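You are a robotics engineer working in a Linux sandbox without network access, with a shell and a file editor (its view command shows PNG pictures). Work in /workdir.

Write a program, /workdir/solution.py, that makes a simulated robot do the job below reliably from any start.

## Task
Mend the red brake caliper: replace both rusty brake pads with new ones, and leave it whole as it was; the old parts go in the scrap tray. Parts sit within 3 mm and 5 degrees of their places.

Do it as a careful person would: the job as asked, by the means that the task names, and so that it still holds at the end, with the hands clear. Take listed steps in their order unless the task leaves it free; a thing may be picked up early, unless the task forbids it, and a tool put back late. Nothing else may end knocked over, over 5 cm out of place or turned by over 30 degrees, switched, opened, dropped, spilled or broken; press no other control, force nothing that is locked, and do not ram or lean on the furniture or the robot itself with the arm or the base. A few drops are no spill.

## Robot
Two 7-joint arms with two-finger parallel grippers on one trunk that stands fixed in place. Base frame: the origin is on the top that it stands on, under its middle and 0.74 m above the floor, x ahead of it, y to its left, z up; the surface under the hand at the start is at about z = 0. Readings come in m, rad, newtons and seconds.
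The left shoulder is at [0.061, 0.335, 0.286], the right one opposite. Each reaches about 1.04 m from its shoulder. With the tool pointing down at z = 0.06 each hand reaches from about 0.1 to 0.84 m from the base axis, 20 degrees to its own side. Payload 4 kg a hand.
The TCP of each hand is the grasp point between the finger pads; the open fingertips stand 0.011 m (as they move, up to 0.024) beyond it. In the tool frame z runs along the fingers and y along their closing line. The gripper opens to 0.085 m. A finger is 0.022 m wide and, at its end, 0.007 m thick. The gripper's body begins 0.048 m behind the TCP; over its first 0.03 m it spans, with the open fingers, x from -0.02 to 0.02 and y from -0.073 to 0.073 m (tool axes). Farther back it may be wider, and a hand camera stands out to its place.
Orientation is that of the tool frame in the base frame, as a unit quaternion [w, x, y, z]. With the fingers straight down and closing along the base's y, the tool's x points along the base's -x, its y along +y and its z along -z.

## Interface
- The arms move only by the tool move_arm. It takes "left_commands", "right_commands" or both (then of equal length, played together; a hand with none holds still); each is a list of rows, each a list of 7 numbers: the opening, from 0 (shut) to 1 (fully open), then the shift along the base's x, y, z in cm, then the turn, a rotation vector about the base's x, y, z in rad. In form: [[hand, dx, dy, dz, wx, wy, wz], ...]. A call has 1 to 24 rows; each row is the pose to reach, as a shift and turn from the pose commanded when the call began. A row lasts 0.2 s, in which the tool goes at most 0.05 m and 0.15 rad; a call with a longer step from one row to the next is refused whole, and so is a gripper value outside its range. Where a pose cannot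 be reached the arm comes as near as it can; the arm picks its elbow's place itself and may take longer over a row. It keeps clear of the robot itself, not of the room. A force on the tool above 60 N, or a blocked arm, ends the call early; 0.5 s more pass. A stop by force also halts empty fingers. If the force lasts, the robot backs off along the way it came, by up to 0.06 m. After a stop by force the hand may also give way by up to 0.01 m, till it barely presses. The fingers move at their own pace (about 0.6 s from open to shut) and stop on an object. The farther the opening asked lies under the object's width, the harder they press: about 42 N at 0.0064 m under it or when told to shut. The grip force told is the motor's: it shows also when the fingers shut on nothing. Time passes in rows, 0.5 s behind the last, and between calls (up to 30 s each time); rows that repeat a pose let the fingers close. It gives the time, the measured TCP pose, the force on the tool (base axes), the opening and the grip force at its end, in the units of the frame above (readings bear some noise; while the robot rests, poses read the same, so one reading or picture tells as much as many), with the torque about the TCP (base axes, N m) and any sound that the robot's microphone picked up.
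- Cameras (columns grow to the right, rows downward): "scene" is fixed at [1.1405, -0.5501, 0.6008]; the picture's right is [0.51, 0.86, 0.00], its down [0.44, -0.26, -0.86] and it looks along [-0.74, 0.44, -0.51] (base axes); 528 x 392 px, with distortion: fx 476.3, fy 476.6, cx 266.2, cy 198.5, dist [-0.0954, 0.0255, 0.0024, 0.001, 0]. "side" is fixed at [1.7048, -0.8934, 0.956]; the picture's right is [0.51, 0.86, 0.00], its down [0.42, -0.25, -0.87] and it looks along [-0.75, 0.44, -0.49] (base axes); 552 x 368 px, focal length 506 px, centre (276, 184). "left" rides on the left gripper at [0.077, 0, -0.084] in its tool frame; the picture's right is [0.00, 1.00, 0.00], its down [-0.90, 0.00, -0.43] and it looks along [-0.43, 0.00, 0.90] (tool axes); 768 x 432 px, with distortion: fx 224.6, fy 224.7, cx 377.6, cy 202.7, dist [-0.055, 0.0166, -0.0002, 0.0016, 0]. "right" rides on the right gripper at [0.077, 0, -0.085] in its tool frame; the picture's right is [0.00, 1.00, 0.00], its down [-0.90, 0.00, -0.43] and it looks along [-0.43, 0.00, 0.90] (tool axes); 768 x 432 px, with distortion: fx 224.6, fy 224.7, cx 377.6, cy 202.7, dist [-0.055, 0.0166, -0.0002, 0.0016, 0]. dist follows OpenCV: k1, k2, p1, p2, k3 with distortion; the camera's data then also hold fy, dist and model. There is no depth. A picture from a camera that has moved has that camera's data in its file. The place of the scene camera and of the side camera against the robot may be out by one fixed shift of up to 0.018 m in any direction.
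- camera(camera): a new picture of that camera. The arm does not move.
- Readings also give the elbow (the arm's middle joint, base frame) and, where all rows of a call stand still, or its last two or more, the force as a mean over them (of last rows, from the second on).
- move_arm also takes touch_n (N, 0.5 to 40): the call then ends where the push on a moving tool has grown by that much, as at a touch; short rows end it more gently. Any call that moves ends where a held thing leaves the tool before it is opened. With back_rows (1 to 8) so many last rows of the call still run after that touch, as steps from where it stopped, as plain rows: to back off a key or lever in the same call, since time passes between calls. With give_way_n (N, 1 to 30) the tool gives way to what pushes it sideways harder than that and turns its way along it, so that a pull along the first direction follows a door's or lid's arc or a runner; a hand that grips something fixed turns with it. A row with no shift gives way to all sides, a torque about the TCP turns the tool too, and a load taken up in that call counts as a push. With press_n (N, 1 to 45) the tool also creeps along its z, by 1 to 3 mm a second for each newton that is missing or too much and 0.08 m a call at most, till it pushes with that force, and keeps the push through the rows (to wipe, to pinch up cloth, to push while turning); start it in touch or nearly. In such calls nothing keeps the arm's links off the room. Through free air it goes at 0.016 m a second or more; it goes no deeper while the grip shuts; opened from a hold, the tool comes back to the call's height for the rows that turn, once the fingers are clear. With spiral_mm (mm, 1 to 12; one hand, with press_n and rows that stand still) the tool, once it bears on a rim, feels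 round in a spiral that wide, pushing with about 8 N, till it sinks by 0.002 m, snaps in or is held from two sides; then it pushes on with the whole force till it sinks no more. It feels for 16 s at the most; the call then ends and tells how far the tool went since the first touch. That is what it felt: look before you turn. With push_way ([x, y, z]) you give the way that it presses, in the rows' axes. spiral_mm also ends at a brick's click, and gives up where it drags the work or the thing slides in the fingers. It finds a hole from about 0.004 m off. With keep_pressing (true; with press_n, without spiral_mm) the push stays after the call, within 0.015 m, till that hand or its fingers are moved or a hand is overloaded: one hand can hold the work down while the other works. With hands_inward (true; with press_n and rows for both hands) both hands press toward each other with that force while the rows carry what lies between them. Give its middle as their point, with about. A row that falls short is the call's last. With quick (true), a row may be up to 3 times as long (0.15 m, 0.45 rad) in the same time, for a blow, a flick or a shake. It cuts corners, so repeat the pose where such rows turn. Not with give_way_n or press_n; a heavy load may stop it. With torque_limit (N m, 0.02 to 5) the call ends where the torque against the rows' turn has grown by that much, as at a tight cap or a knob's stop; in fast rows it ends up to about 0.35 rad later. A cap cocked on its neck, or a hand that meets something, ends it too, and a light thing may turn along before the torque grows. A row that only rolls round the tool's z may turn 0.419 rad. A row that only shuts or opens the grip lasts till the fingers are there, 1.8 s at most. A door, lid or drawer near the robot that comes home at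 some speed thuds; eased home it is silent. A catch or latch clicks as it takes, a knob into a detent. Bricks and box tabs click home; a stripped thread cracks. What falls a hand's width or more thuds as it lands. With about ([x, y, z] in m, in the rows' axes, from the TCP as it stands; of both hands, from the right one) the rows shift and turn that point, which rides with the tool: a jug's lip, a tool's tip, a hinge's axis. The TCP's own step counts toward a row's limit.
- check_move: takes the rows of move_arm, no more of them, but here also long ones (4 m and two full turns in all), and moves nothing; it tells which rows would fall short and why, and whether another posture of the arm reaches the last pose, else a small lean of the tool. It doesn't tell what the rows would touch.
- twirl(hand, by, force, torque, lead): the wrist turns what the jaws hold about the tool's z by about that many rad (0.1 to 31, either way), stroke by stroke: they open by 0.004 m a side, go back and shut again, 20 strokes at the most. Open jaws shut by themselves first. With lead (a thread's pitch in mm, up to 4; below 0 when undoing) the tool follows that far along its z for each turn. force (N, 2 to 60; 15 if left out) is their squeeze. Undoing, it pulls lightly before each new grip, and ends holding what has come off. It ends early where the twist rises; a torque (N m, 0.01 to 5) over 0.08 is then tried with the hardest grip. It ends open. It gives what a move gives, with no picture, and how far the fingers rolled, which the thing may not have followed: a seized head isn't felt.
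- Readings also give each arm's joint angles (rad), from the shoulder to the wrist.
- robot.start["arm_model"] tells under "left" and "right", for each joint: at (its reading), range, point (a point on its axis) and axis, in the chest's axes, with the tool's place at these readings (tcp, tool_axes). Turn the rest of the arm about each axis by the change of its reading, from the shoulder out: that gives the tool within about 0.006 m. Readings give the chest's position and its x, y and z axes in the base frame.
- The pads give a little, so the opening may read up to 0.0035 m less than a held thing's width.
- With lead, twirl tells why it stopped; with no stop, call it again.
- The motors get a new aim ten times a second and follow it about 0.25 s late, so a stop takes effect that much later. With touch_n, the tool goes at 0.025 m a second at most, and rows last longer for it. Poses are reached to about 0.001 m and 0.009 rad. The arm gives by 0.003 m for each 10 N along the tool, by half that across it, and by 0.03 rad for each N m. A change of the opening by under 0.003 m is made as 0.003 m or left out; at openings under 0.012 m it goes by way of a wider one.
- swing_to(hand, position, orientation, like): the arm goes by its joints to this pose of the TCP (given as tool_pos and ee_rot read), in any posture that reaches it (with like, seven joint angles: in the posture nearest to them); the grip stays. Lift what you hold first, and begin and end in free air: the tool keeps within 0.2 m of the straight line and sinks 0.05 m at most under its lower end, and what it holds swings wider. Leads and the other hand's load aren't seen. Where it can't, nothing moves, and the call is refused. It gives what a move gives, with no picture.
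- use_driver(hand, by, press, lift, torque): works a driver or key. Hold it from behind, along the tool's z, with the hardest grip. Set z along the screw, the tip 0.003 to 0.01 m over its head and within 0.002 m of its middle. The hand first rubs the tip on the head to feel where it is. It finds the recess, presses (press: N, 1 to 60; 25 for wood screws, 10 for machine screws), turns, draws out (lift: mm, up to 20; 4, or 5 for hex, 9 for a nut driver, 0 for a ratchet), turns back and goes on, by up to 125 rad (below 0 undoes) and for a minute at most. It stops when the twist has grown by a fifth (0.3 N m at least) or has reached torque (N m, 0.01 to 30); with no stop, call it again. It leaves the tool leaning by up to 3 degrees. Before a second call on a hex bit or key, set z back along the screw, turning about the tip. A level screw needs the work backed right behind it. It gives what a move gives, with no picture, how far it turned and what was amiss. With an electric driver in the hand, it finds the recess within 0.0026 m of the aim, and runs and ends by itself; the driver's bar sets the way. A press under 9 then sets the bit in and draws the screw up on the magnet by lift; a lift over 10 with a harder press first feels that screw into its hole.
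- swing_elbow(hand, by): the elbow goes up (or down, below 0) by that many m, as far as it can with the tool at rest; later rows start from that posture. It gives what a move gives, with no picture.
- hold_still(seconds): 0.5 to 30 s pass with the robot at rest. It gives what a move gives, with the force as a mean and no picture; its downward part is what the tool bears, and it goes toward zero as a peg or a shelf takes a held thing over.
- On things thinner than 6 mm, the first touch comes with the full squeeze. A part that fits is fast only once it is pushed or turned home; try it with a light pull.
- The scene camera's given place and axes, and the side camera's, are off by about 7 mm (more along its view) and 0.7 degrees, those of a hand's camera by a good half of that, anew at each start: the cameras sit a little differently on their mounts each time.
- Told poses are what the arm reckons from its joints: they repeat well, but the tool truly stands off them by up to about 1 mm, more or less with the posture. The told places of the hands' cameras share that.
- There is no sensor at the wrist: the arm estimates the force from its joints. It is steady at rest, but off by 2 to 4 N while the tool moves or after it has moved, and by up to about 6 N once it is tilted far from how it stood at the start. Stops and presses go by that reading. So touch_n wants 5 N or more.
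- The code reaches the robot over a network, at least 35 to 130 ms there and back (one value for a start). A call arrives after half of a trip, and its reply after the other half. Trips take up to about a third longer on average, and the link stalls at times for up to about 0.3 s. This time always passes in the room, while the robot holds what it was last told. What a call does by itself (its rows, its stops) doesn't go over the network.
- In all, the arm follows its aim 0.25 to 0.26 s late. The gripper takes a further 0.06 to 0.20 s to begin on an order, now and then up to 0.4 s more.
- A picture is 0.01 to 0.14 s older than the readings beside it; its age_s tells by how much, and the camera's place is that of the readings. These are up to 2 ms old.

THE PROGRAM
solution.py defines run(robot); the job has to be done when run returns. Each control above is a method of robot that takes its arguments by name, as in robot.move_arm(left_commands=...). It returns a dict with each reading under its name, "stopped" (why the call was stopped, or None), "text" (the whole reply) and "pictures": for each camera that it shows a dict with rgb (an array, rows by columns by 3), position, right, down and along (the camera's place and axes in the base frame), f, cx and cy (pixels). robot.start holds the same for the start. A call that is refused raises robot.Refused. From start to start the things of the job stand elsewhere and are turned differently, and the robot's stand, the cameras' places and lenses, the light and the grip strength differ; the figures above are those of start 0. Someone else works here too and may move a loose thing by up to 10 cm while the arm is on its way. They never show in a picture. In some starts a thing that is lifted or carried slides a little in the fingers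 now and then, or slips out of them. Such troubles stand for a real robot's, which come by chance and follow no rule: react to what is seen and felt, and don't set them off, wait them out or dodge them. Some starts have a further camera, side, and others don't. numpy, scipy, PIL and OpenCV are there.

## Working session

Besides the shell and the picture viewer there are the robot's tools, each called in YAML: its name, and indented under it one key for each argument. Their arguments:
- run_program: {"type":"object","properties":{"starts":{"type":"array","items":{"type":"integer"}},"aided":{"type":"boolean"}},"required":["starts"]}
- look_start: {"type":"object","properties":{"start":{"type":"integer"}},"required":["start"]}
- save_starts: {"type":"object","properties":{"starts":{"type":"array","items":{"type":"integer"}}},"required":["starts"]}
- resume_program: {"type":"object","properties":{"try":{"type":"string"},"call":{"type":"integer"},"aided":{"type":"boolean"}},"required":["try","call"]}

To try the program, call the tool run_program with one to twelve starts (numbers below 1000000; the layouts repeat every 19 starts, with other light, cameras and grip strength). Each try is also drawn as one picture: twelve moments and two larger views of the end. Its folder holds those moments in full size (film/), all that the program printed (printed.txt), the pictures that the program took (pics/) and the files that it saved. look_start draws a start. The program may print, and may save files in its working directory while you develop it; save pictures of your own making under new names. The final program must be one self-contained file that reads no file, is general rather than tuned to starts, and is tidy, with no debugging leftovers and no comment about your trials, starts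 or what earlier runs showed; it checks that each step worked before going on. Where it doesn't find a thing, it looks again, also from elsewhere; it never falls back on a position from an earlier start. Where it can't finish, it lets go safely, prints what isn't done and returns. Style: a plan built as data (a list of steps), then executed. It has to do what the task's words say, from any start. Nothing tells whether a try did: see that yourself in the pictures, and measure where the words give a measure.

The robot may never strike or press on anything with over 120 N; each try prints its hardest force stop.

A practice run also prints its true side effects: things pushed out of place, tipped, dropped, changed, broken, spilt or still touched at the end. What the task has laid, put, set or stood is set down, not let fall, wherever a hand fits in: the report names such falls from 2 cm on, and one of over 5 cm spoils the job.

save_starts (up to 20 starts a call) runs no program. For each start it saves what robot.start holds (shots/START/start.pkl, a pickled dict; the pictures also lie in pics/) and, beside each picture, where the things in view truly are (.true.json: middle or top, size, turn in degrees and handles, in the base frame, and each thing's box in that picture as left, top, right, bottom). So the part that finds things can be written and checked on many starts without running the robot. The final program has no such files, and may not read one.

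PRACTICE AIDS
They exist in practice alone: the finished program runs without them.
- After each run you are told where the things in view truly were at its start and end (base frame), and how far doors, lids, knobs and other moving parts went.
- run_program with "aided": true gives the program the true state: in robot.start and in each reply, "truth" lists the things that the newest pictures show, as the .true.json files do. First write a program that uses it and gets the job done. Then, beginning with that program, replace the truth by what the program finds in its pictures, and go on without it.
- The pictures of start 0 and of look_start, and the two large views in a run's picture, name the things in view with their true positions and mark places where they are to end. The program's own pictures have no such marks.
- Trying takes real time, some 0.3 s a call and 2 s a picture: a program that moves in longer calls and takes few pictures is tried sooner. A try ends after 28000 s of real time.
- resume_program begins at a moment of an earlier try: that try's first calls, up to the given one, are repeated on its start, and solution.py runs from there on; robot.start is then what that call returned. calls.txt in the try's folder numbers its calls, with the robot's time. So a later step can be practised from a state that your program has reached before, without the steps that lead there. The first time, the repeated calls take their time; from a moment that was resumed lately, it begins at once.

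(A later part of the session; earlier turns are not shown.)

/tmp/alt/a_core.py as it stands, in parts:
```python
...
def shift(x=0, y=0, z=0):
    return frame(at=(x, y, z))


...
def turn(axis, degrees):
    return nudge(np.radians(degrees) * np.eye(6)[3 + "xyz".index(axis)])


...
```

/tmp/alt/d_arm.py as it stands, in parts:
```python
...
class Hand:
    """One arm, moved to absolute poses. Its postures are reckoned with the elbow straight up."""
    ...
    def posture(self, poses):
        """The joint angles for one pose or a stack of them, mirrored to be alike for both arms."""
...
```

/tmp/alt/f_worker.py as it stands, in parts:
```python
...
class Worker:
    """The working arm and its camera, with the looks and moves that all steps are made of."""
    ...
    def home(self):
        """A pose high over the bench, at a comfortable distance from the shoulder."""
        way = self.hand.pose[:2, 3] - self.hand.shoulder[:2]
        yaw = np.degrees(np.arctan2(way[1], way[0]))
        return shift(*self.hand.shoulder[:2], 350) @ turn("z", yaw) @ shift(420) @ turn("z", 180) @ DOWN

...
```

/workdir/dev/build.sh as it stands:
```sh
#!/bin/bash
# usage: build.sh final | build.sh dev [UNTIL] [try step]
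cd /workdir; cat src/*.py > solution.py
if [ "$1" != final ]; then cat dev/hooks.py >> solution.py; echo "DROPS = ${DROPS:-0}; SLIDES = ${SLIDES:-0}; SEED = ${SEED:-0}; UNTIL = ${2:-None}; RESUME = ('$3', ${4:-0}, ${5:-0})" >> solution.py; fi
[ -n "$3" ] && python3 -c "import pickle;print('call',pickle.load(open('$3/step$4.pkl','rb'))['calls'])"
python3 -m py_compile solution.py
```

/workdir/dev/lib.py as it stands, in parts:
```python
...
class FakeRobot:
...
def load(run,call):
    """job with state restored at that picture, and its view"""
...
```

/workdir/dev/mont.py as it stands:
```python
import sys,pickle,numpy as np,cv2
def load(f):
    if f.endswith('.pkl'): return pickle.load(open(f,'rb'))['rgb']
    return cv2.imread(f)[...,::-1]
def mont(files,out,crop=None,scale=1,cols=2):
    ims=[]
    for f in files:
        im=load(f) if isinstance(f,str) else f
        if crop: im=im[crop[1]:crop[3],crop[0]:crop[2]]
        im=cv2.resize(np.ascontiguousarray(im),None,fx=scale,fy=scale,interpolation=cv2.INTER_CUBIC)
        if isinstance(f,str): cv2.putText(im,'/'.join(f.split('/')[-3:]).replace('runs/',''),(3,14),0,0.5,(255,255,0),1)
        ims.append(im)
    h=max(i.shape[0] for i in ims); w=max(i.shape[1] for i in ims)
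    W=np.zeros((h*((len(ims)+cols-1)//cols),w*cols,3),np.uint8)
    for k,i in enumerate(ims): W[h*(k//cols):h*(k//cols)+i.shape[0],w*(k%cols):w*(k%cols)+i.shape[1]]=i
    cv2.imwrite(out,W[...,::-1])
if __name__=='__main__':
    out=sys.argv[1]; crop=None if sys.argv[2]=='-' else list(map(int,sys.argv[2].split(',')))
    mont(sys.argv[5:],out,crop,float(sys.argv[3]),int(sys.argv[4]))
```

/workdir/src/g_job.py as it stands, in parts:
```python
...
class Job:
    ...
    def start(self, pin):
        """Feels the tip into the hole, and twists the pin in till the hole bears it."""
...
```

resume_program:
  try: "057_start4018"
  call: 637
  aided: true

```text
start 4018: the program ran to its end; ended at 1244 s after 3 calls; force stops 0; side effects: bc clip is still touched; picture: runs/062_start4018/film.png
truly, at the start (base frame, m): new brake pad middle [0.802, 0.155, 0.036], turned 180.0 degrees; new brake pad middle [0.738, 0.155, 0.036], turned 180.0 degrees; cross spring middle [0.53, 0.135, 0.095], turned 180.0 degrees; pad pin middle [0.528, 0.162, 0.096], turned 88.0 degrees; pad pin middle [0.528, 0.108, 0.096], turned 88.0 degrees; pin clip middle [0.571, 0.135, 0.106], turned 180.0 degrees; rusty brake pad middle [0.552, 0.135, 0.072], turned 180.0 degrees; rusty brake pad middle [0.508, 0.135, 0.072], turned 0.0 degrees; scrap top [0.227, 0.252, 0.004], turned 170.0 degrees; leaflet middle [0.63, -0.085, 0.133], turned -164.0 degrees; scrap tray middle [0.227, 0.252, 0.015], turned 170.0 degrees
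truly, at the end (base frame, m): new brake pad middle [0.549, 0.134, 0.072], turned 180.0 degrees; new brake pad middle [0.511, 0.136, 0.072], turned 0.0 degrees; cross spring middle [0.53, 0.135, 0.095], turned 180.0 degrees; pad pin middle [0.528, 0.162, 0.096], turned -87.0 degrees; pad pin middle [0.528, 0.108, 0.096], turned 92.0 degrees; pin clip middle [0.796, 0.341, 0.509], turned -161.0 degrees; rusty brake pad middle [0.262, 0.233, 0.008], turned 54.0 degrees; rusty brake pad middle [0.19, 0.259, 0.008], turned -134.0 degrees; scrap top [0.227, 0.252, 0.004], turned 170.0 degrees
start [728.  99. 515.] q [-1.23  0.44  1.15  1.51  2.57 -0.24  0.1 ] ideal [-0.48  0.29  0.    1.49  1.12  0.38  1.84] elbow [129. 160. 665.] wound True w 20 None
True
ahead [766. 333. 515.] q [-0.9   0.44  1.16  1.51  2.53 -0.25  0.13] ideal [-0.14  0.29  0.    1.49  1.09  0.38  1.86] elbow [182. 191. 664.] wound True w 20 None
   refused
home False
d [766. 333. 515.] q [-0.9   0.44  1.16  1.51  2.53 -0.25  0.13] ideal [-0.14  0.29  0.    1.49  1.09  0.38  1.86] elbow [182. 191. 664.] wound True w 20 None
   refused
here False
e [766. 333. 515.] q [-0.9   0.44  1.16  1.51  2.53 -0.25  0.13] ideal [-0.14  0.29  0.    1.49  1.09  0.38  1.86] elbow [182. 191. 664.] wound True w 20 None
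```

```bash
cd /workdir && cat > dev/e65.py <<'EOF'
exec(open('/workdir/dev/lib.py').read())
hand=Hand(FakeRobot(pickle.load(open('/workdir/shots/4018/start.pkl','rb'))),'left'); w=Worker(hand,None)
def fk(q):
    a=np.degrees(q); u,f,h=hand.links
    return shift(*hand.shoulder)@turn('z',a[0])@turn('y',a[1])@shift(z=u)@turn('z',a[2])@turn('y',a[3])@shift(z=f)@turn('z',a[4])@turn('y',a[5])@turn('z',a[6]+180)@shift(z=h)
def ex(q,g):
    P=np.array([fk(x)[:3,3] for x in np.linspace(q,g,41)]); L=np.linspace(P[0],P[-1],41)
    return 'off line %3.0f off lerp %3.0f sink %3.0f'%(norm(P[:,None]-L,axis=2).min(1).max(),norm(P-L,axis=1).max(),min(P[0,2],P[-1,2])-P[:,2].min())
if __name__=='__main__':
  print(hand.links)
  for q in (-1.23,.44,1.15,1.51,2.57,-.24,.1),(-.9,.44,1.16,1.51,2.53,-.25,.13),(-.17,.33,-.43,1.48,2.27,.51,-1.67):
    q=np.array(q); hand.pose=fk(q); print(hand.pose[:3,3])
    print(' home',ex(q,hand.posture(w.home())),'| here',ex(q,hand.posture(hand.pose)))
    for p in .3,-.3,.1,.7,1.2:
        g=hand.posture(hand.pose); g[4]=0; g[5]=p; print('   pitch',p,ex(q,g))
EOF
python3 dev/e65.py
```

```text
[420.95 314.43 309.5 ]
[719.89 107.68 521.64]
 home off line 206 off lerp 244 sink   2 | here off line  45 off lerp  45 sink   0
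   pitch 0.3 off line  45 off lerp  63 sink   0
   pitch -0.3 off line  80 off lerp  80 sink  16
   pitch 0.1 off line  33 off lerp  33 sink   3
   pitch 0.7 off line  63 off lerp 134 sink   0
   pitch 1.2 off line 134 off lerp 208 sink   0
[755.44 335.49 521.7 ]
 home off line 205 off lerp 242 sink   2 | here off line  45 off lerp  45 sink   0
   pitch 0.3 off line  46 off lerp  63 sink   0
   pitch -0.3 off line  78 off lerp  78 sink  14
   pitch 0.1 off line  33 off lerp  34 sink   2
   pitch 0.7 off line  63 off lerp 134 sink   0
   pitch 1.2 off line 135 off lerp 207 sink   0
[750.59  75.63 641.31]
 home off line 181 off lerp 181 sink   1 | here off line 145 off lerp 145 sink 117
   pitch 0.3 off line  66 off lerp  72 sink   5
   pitch -0.3 off line 111 off lerp 115 sink 109
   pitch 0.1 off line  62 off lerp  77 sink  25
   pitch 0.7 off line  98 off lerp  98 sink   0
   pitch 1.2 off line 147 off lerp 149 sink   0
```

```bash
cd /workdir && dev/build.sh final && cmp solution.py dev/builds/solution_057.py && echo same && python3 dev/lint.py; wc -l solution.py src/*.py; ls runs | tail -8
```

```text
same
unused def run
  1876 solution.py
    82 src/a_core.py
   187 src/b_models.py
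   271 src/c_vision.py
   141 src/d_arm.py
   369 src/e_bench.py
   269 src/f_worker.py
   557 src/g_job.py
  3752 total
057_start4022
057_start4023
057_start4024
057_start4025
059_start4018
060_start4018
061_start4018
062_start4018
```

```bash
cd /workdir && cat src/d_arm.py
```

```text
# ------------------------------------------------------------------------------------------ arm

class Hand:
    """One arm, moved to absolute poses. Its postures are reckoned with the elbow straight up."""

    WIDE = 85

    def __init__(self, robot, side):
        self.robot, self.side = robot, side
        model = robot.start["arm_model"][side]
        chest = frame(np.transpose(robot.start["chest axes"]), 1000 * np.array(robot.start["chest position"]))
        joints = apply(chest, 1000 * np.array(model["point"] + [model["tcp"]]))
        self.shoulder = np.r_[joints[0, :2], joints[1, 2]]
        self.links = norm(np.diff([self.shoulder, *joints[[3, 5, 7]]], axis=0), axis=1)
        sense = np.sign(model["axis"][0][2])
        self.senses = np.array([sense, 1, -sense, 1, -sense, 1, -sense])
        self.limits = np.array(model["range"])
        self.heard, self.troubles = "", []
        self.note(robot.start)
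        self.aim, self.opening = self.pose, min(self.width, self.WIDE)
        self.mount = inv(self.pose) @ View(robot.start["pictures"][side]).pose

    def note(self, reply):
        w, x, y, z = reply[self.side + "_ee_rot"]
        self.pose = frame(Rotation.from_quat([x, y, z, w]).as_matrix(), 1000 * np.array(reply[self.side + "_tool_pos"]))
        self.width = 1000 * reply[self.side + "_width"]
        self.force, self.elbow = np.array(reply[self.side + "_force"]), 1000 * np.array(reply[self.side + "_elbow"])
        self.angles = np.array(reply[self.side + "_joint angles"]) * self.senses
        self.stopped, self.text = reply["stopped"], reply["text"]
        self.heard += "".join(line for line in self.text.splitlines() if line.startswith("heard"))

    def picture(self):
        return self.robot.camera(camera=self.side)["pictures"][self.side]

    def posture(self, poses):
        """The joint angles for one pose or a stack of them, mirrored to be alike for both arms."""
        upper, fore, hand = self.links
        wrist = poses[..., :3, 3] - hand * poses[..., :3, 2] - self.shoulder
        span = np.clip(norm(wrist, axis=-1), upper - fore + 1, upper + fore)
        swing = np.arctan2(wrist[..., 1], wrist[..., 0])
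        bend = np.arccos(np.clip((span ** 2 - upper ** 2 - fore ** 2) / (2 * upper * fore), -1, 1))
        lean = (np.arctan2(norm(wrist[..., :2], axis=-1), wrist[..., 2])
                - np.arctan2(fore * np.sin(bend), upper + fore * np.cos(bend)))
        forearm = Rotation.from_euler("ZY", np.c_[swing.ravel(), (lean + bend).ravel()]).inv().as_matrix()
        rest = forearm.reshape(*swing.shape, 3, 3) @ poses[..., :3, :3]
        roll = np.arctan2(rest[..., 1, 2], rest[..., 0, 2])
        over = np.abs(roll) > np.pi / 2
        pitch = np.arccos(np.clip(rest[..., 2, 2], -1, 1)) * np.where(over, -1, 1)
        spin = np.arctan2(-rest[..., 2, 1], rest[..., 2, 0])
        return np.stack([swing, lean, 0 * lean, bend, wrap(roll + over * np.pi), pitch, wrap(spin + over * np.pi)], -1)

    def pose_at(self, angles):
        swing, lean, _, bend, roll, pitch, spin = np.degrees(angles)
        upper, fore, hand = self.links
        return (shift(*self.shoulder) @ turn("z", swing) @ turn("y", lean) @ shift(z=upper) @ turn("y", bend)
                @ shift(z=fore) @ turn("z", roll) @ turn("y", pitch) @ turn("z", spin + 180) @ shift(z=hand))

    def strain(self, poses):
        """A cost that grows toward the joints' ends and where things went wrong; infinite out of reach."""
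        angles = self.posture(poses)
        room = np.minimum(angles - self.limits[:, 0], self.limits[:, 1] - angles) - [0, 0.2, 0, 0, 0, 0.1, 0.12]
        room[..., 0] = 1.85 - np.abs(angles[..., 0] - 0.22 * np.sign(self.shoulder[1]))
        room[..., 3] = np.minimum(angles[..., 3] - 0.25, self.limits[3, 1] - 0.05 - angles[..., 3])
        cost = (np.clip(1 - room / [0.6, 0.3, 0.3, 0.2, 0.3, 0.3, 0.5], 0, 1) ** 2).sum(-1)
        shunned = sum(np.maximum(1.5 - norm((poses - trouble) * [2, 2, 2, 0.015], axis=(-2, -1)), 0)
                      for trouble in self.troubles)
        return np.where((room.min(-1) > 0) & (shunned < 3.5), cost + shunned, np.inf)

    def is_wound(self):
        """Whether the wrist has turned over or the elbow has sunk to the side."""
        swing, lean = np.degrees(self.posture(self.pose)[:2])
        elbow = self.shoulder + apply(turn("z", swing) @ turn("y", lean), (0, 0, self.links[0]))
        return abs(self.angles[4]) > 2.1 or norm(elbow - self.elbow) > 220

    def sweep(self, goal):
        """The poses on the way to the goal as the joints turn evenly. The wrist passes straight only unrolled."""
        start, end = self.posture(self.aim), self.posture(goal)
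        if abs(start[5]) > 0.3 and abs(self.angles[4] - start[4]) > np.pi / 2:
            start[4:] = start[4] - np.pi * np.sign(start[4]), -start[5], start[6] + np.pi
        start[6] += 2 * np.pi * np.round((self.angles[4] + self.angles[6] - start[4] - start[6]) / (2 * np.pi))
        stations = np.linspace(start, end, 4)
        if start[5] * end[5] < 0:
            stations[1:3, 4:6] = (0, start[5]), (0, end[5])
        legs = [np.linspace(a, b, int(norm((b - a) * [25, 25, 0, 20, 10, 12, 9])) + 1, endpoint=False)
                for a, b in zip(stations, stations[1:])]
        return [*map(self.pose_at, np.vstack(legs)), goal]

    def play(self, poses, **options):
        """Runs one row to each pose and tells whether that went without a stop."""
        for first in range(0, len(poses), 20):
            part = poses[first:first + 20]
            steps = [gap(self.aim, pose) / [10, 10, 10, 1, 1, 1] for pose in part]
            rows = [[self.opening / self.WIDE, *step.tolist()] for step in steps]
            self.note(self.robot.move_arm(**{self.side + "_commands": rows}, **options))
            self.aim = self.pose if self.stopped or "out of reach" in self.text else part[-1]
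            if self.aim is not part[-1]:
                return False
        return True

    def move(self, *goals, pace=35, **options):
        """Goes straight from goal to goal, by at most pace a row."""
        rows = []
        for start, goal in zip((self.aim, *goals), goals):
            step = gap(start, goal)
            count = int(np.ceil(max(norm(step[:3]) / pace, norm(step[3:]) / 0.13)))
            rows += [blend(start, goal, k / count) for k in range(1, count + 1)]
        return self.play(rows or [self.aim], **options)

    def settle(self, goal):
        """In free air, takes out what is left of the miss."""
        for _ in range(3):
            miss = gap(self.pose, goal)
            if norm(miss[:3]) < 0.6 and norm(miss[3:]) < 0.008:
                break
            self.aim = self.pose
            self.move(goal)

    def jaws(self, opening):
        self.opening = float(np.clip(opening, 0, self.WIDE))
        self.play([self.aim])

    def straighten(self):
        """Turns the hand about the wrist till it is nearly in line with the forearm, without letting it sink."""
        self.aim, wrist = self.pose, apply(self.pose, (0, 0, -self.links[2]))
        bend = Rotation.align_vectors([wrist - self.elbow], [self.pose[:3, 2]])[0].as_rotvec()
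        poses = [shift(*wrist) @ nudge([0, 0, 0, *bend * share]) @ shift(*-wrist) @ self.pose
                 for share in (0.2, 0.4, 0.6, 0.8)]
        self.move(*(raised(pose, max(0, self.pose[2, 3] - pose[2, 3])) for pose in poses))

    def swing(self, goal):
        """Goes to the goal by the joints, ending with the elbow up; tells whether it could."""
        x, y, z, w = Rotation.from_matrix(goal[:3, :3]).as_quat().tolist()
        position, like = (goal[:3, 3] / 1000).tolist(), (self.posture(goal) * self.senses).tolist()
        try:
            self.note(self.robot.swing_to(hand=self.side, position=position, orientation=[w, x, y, z], like=like))
        except self.robot.Refused:
            return False
        self.aim = self.pose
        return not self.stopped
```

```bash
cd /workdir && cat src/f_worker.py; cat /tmp/probe_head.py; cat runs/062_start4018/printed.txt | tail -30
```

```text
# --------------------------------------------------------------------------------------- worker

Choice = namedtuple("Choice", "grip goal cost")


def back(poses):
    return poses @ shift(z=-25)


def hover(poses):
    """Where the tool waits before it comes to a pose, and after it has left it."""
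    return raised(back(poses), 45)


class Worker:
    """The working arm and its camera, with the looks and moves that all steps are made of."""

    def __init__(self, hand, bench):
        self.hand, self.bench = hand, bench
        self.lens, self.wood = np.eye(4), None
        self.held = self.grip = None

    # Moving

    def room(self, poses, opening, *ignored, load=False, roughly=False):
        """How far the hand, and perhaps its load, stay from everything at each pose; the wrist wants a margin."""
        points = hand_points(round(opening), 25 if roughly else 5)
        if load and self.held:
            points = np.vstack([points, apply(inv(self.grip.pose), self.held.hull)])
        margins = np.clip(-40 - points[:, 2], 0, 120) / 10
        return self.bench.clearance(apply(poses, points), self.bench.others(self.held, *ignored), margins).min(-1)

    def expect(self, went=True, otherwise="the arm was stopped"):
        """Checks that a move went through and that the load is still there."""
        if self.held:
            self.held.pose = self.hand.pose @ inv(self.grip.pose)
            if not self.is_holding():
                raise Mishap(f"the {self.held.name} slipped out of the fingers")
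        if not went:
            raise Mishap(otherwise)

    def is_holding(self):
        return abs(self.hand.width - self.grip.width) < 3.5 and "left the tool" not in self.hand.text

    def route(self, goal):
        """A way to the goal that does not swing far out, and rises over whatever stands between."""
        path = np.array(self.hand.sweep(goal))
        outward = path[:, :2, 3] - self.hand.shoulder[:2]
        reach = norm(outward, axis=1, keepdims=True)
        path[:, :2, 3] -= outward * np.maximum(1 - reach[[0, -1]].max(initial=550) / reach, 0)
        lifts, tight = np.zeros(len(path)), np.arange(len(path))
        while len(tight) and lifts.max() < Bench.HILL:
            rooms = self.room(raised(path[tight], lifts[tight]), self.hand.width, self.bench.body, load=True)
            tight = tight[rooms < 14]
            lifts[tight] += 12
        lifts = maximum_filter1d(lifts, 3)
        return *raised(path, np.minimum(np.maximum.accumulate(lifts), np.maximum.accumulate(lifts[::-1])[::-1])), goal

    def travel(self, goal):
        """Goes through free air and tells whether it got there; where the arm falls short, it tries anew."""
        hand = self.hand
        for attempt in range(3):
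            if attempt > 1 or hand.is_wound():
                self.unwind()
            hand.move(*self.route(goal))
            self.expect()
            if hand.stopped:
                self.shun(goal, "the arm was stopped")
            there = norm(gap(hand.pose, goal) * [1, 1, 1, 100, 100, 100]) < 8
            if there and not hand.is_wound():
                break
            hand.aim = hand.pose
        if not there:
            hand.troubles.append(goal)
        return there

    def go(self, goal):
        self.expect(self.travel(goal), "the arm cannot get there")

    def shun(self, pose, reason):
        """Has the next attempt prefer other poses than this one."""
        self.hand.troubles.append(pose)
        raise Mishap(reason)

    def feel(self, *goals, force=9, pace=5):
        """Moves gently and tells whether it got through. The force reading wavers, so a touch has to recur."""
        for goal in goals:
            for _ in range(4):
                start = self.hand.pose
                if self.hand.move(goal, pace=pace, touch_n=force):
                    break
                self.expect("out of reach" not in self.hand.text)
                if norm(gap(start, self.hand.pose)[:3]) < 4:
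                    return False
                self.hand.move(blend(self.hand.pose, start, 2 / norm(gap(start, self.hand.pose)[:3])))
            else:
                return False
        self.expect()
        return True

    def unwind(self):
        """Draws the hand back and, high over the bench, brings the arm to its usual posture."""
        hand = self.hand
        hand.move(back(hand.aim), raised(back(hand.aim), max(0, 310 - hand.aim[2, 3])))
        if not hand.swing(self.home()):
            hand.straighten()
            hand.swing(hand.pose)
        self.expect()

    def home(self):
        """A pose high over the bench, at a comfortable distance from the shoulder."""
        way = self.hand.pose[:2, 3] - self.hand.shoulder[:2]
        yaw = np.degrees(np.arctan2(way[1], way[0]))
        return shift(*self.hand.shoulder[:2], 350) @ turn("z", yaw) @ shift(420) @ turn("z", 180) @ DOWN

    # Looking

    def picture(self):
        view = View(self.hand.picture(), self.hand)
        self.wood = view.wood() if self.wood is None else self.wood
        view.tones -= self.wood
        view.pose = view.pose @ self.lens
        return view

    def viewpoints(self, target, distance, count, *ignored):
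        """Tool poses from which the camera sees the target from so many sides."""
        sides = np.array(list(itertools.product(range(0, 360, 15), (65, 78, 52, 105, 118))))
        cameras = np.array([shift(*target) @ turn("z", azimuth) @ turn("y", elevation + 90) @ turn("z", 90)
                            for azimuth, elevation in sides]) @ shift(z=-distance)
        poses = cameras @ inv(self.hand.mount)
        sight = target + (cameras[:, None, :3, 3] - target) * np.linspace(25 / distance, 1, 20)[:, None]
        costs = (self.hand.strain(poses) + np.abs(sides[:, 1] - 65) / 30 + 3 * (sides[:, 1] > 90)
                 + 0.15 * np.abs(self.hand.posture(poses) - self.hand.posture(self.hand.aim)).sum(1)
                 + 2 * (self.bench.clearance(sight, self.bench.others(self.held, *ignored)).min(1) < 0))
        costs[self.room(poses, self.hand.width if self.held else Hand.WIDE, load=True) < 15] = np.inf
        chosen, bearings = [], np.radians(sides[:, 0] + 180 * (sides[:, 1] > 90))
        while len(chosen) < count and np.isfinite(costs.min()):
            chosen.append(costs.argmin())
            apart = np.abs(wrap(bearings - bearings[chosen[-1]]))
            costs = costs + np.where(apart < 0.3, np.inf, 5 * np.maximum(1 - apart / min(2 * np.pi / count, 1.6), 0))
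        return sorted(poses[chosen], key=lambda pose: self.hand.posture(pose)[6])

    def look(self, target, distance, count, *ignored):
        """Pictures of the target from several sides, from farther off if the arm cannot come that near."""
        if not self.held:
            self.hand.opening = Hand.WIDE
        for stretch in (1, 1.25, 1.6, 0.8, 2.2):
            poses = self.viewpoints(target, distance * stretch, count, *ignored)
            if len(poses) >= min(count, 2):
                break
        views = []
        for pose in poses:
            self.travel(pose)
            views.append(self.picture())
        return views

    # Handling

    def reachable(self, part, pose, grips):
        """Those of the grips that can be had on the part at a pose, each just clear of what it lies on."""
        tools = pose @ np.array([grip.pose for grip in grips]).reshape(-1, 4, 4)
        costs = [grip.cost for grip in grips] + self.hand.strain(tools) + self.hand.strain(hover(tools))
        for k in np.argsort(costs)[:np.isfinite(costs).sum()]:
            grip, tries = grips[k], raised(tools[k], np.arange(grips[k].rise + 1))
            rooms = np.minimum(self.room(tries, grip.width, part), self.room(tries, grip.opening, part))
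            tool = tries[np.argmax(rooms >= min(rooms.max(), 0.9))]
            if rooms.max() > 0.3 and self.room(np.array([back(tool), hover(tool)]), grip.opening, part).min() > 2:
                yield grip._replace(pose=inv(pose) @ tool, cost=costs[k])

    def pair(self, part, grips, goals, costs=0, loosely=False, is_good=None):
        """The grip and the goal that strain the arm least and bump into nothing, or None.

        The grips come by rising cost, and each goal is a series of poses that the part has to pass.
        Where it is set down loosely, the fingertips may touch a little before it does.
        """
        best, goals, costs = Choice(None, None, np.inf), np.array(goals), costs + np.zeros(len(goals))
        for grip in grips if len(goals) else ():
            if grip.cost >= best.cost:
                break
            tools = raised(goals @ grip.pose, loosely * (grip.rise + 1))
            totals = grip.cost + costs + self.hand.strain(tools).max(1) + self.hand.strain(hover(tools[:, 0]))
            order = np.argsort(totals)[:(totals < best.cost).sum()]
            for k in order[self.room(tools[order, 0], grip.opening, part, roughly=True) > 1][:400]:
                leaving = np.array([tools[k, 0], back(tools[k, 0]), hover(tools[k, 0])])
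                if self.room(leaving, grip.opening, part).min() > 1 and self.room(tools[k], grip.width, part).min() > 1:
                    if not is_good or is_good(goals[k, 0]):
                        best = Choice(grip, goals[k, 0], totals[k])
                        break
                    costs[k] = np.inf
        return best if best.grip else None

    def choose(self, part, grips, *goals):
        """Pairs a goal with a grip that can be had on the part where it is; in the hand, it keeps its grip."""
        return self.pair(part, [self.grip] if self.held else self.reachable(part, part.pose, grips), *goals)

    def approach(self, pose):
        """Comes gently from above to a pose."""
        self.expect(self.hand.move(hover(pose)))
        if not self.feel(back(pose), pose @ shift(z=-2)):
            self.shun(pose, "the way down is blocked")
        self.hand.settle(pose)

    def grasp(self, part, grip):
        """Shuts the fingers on the part; on a flat one, with their tips down on the bench."""
        hand, pose = self.hand, part.pose @ grip.pose
        hand.opening = grip.opening
        self.go(hover(pose))
        hand.jaws(grip.opening)
        self.approach(pose)
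        above = apply(pose, hand_points(round(grip.width)))[:, 2].min()
        if above < 4:
            hand.move(raised(pose, -above - 1), pace=1.5, touch_n=6)
        hand.jaws(0)
        miss = gap(np.eye(4), inv(pose) @ hand.pose) * [1, 0, 1, 0, 1, 0]
        self.held, self.grip = part, grip._replace(pose=grip.pose @ nudge(miss), cost=0)
        if not self.is_holding():
            self.shun(pose, f"the fingers missed the {part.name}")

    def lift(self):
        freed = self.held.way_out() @ self.hand.aim
        if not np.allclose(freed, self.hand.aim):
            self.feel(freed, force=25)
        goal = raised(self.hand.aim, 70)
        self.expect(self.feel(goal, force=15, pace=8) or self.hand.move(goal, pace=4), f"the {self.held.name} is stuck")

    def release(self):
        """Opens the fingers and takes them away."""
        self.hand.jaws(self.grip.opening)
        self.held = None
        self.expect(self.hand.move(back(self.hand.aim), hover(self.hand.aim), pace=10))

    def set_down(self, goal):
        """Lowers the load onto the bench or the tray till it touches."""
        pose = goal @ self.grip.pose
        if self.feel(raised(pose, self.grip.rise + 5)):
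            self.feel(raised(pose, -10), force=6, pace=2.5)
        self.expect(self.hand.pose[2, 3] < pose[2, 3] + 30, "the way down is blocked")
        self.release()

    def twist(self, axis, distance, lead, swing):
        """Works the held pin along its hole, turning it to and fro; gives how far the hand got."""
        hand, sense = self.hand, np.sign(distance)
        hold, last, trim, done = inv(axis) @ hand.aim, np.zeros(4), np.zeros(2), [0]
        while done[-1] < abs(distance) - 0.3 and (len(done) < 8 or done[-1] > done[-7] + 1):
            target = np.r_[sense * min(done[-1] + lead, abs(distance) + 2), trim, swing * (-1) ** len(done)]
            count = max(3, int(np.ceil(abs(target[3] - last[3]) / 7)))
            stroke = np.linspace(last, target, count + 1)[1:]
            self.expect(hand.play([axis @ shift(*row[:3]) @ turn("x", row[3]) @ hold for row in stroke]))
            reached = (inv(axis) @ hand.pose @ inv(hold))[:3, 3]
            last, trim = target, np.clip(trim - 0.3 * reached[1:], -3, 3)
            done.append(sense * reached[0])
        self.expect(hand.move(axis @ shift(sense * done[-1]) @ hold))
        return done[-1]

    def shove(self, axis, distance):
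        """Pushes against the axis with shut fingers, a little harder each time, till nothing gives."""
        hand, start = self.hand, self.hand.pose
        hold, trim, done, lag = inv(axis) @ hand.aim, np.zeros(2), 0, 0
        while done < distance + 3:
            ahead = min(done + min(lag + 8, 18), distance + 12)
            self.expect(hand.move(axis @ shift(-ahead, *trim) @ hold, pace=4))
            reached = gap(start, hand.pose)[:3] @ axis[:3, :3]
            if -reached[0] < done + 0.7 and lag > 7:
                break
            done, trim = -reached[0], np.clip(trim - 0.7 * reached[1:], -6, 6)
            lag = ahead - done
        self.expect(hand.move(axis @ shift(5 - done) @ hold))


def run(robot):
    import pickle
    np.set_printoptions(precision=2, suppress=True, linewidth=200)
    class R:
        start = pickle.load(open('/workdir/shots/4018/start.pkl', 'rb')); Refused = robot.Refused; move_arm = robot.move_arm; swing_elbow = robot.swing_elbow
        def swing_to(**k):
            try: return robot.swing_to(**k)
            except robot.Refused as e: print('   refused'); raise
    hand = Hand(R, 'left'); hand.note(robot.start); hand.aim = hand.pose; hand.opening = 0
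    w = Worker(hand, None)
    def state(t): print(t, hand.pose[:3, 3].round(), 'q', hand.angles, 'ideal', hand.posture(hand.pose), 'elbow', hand.elbow.round(), 'wound', hand.is_wound(), 'w', round(hand.width), hand.stopped)
    state('start')
start [728.  99. 515.] q [-1.23  0.44  1.15  1.51  2.57 -0.24  0.1 ] ideal [-0.48  0.29  0.    1.49  1.12  0.38  1.84] elbow [129. 160. 665.] wound True w 20 None
True
ahead [766. 333. 515.] q [-0.9   0.44  1.16  1.51  2.53 -0.25  0.13] ideal [-0.14  0.29  0.    1.49  1.09  0.38  1.86] elbow [182. 191. 664.] wound True w 20 None
   refused
home False
d [766. 333. 515.] q [-0.9   0.44  1.16  1.51  2.53 -0.25  0.13] ideal [-0.14  0.29  0.    1.49  1.09  0.38  1.86] elbow [182. 191. 664.] wound True w 20 None
   refused
here False
e [766. 333. 515.] q [-0.9   0.44  1.16  1.51  2.53 -0.25  0.13] ideal [-0.14  0.29  0.    1.49  1.09  0.38  1.86] elbow [182. 191. 664.] wound True w 20 None
```

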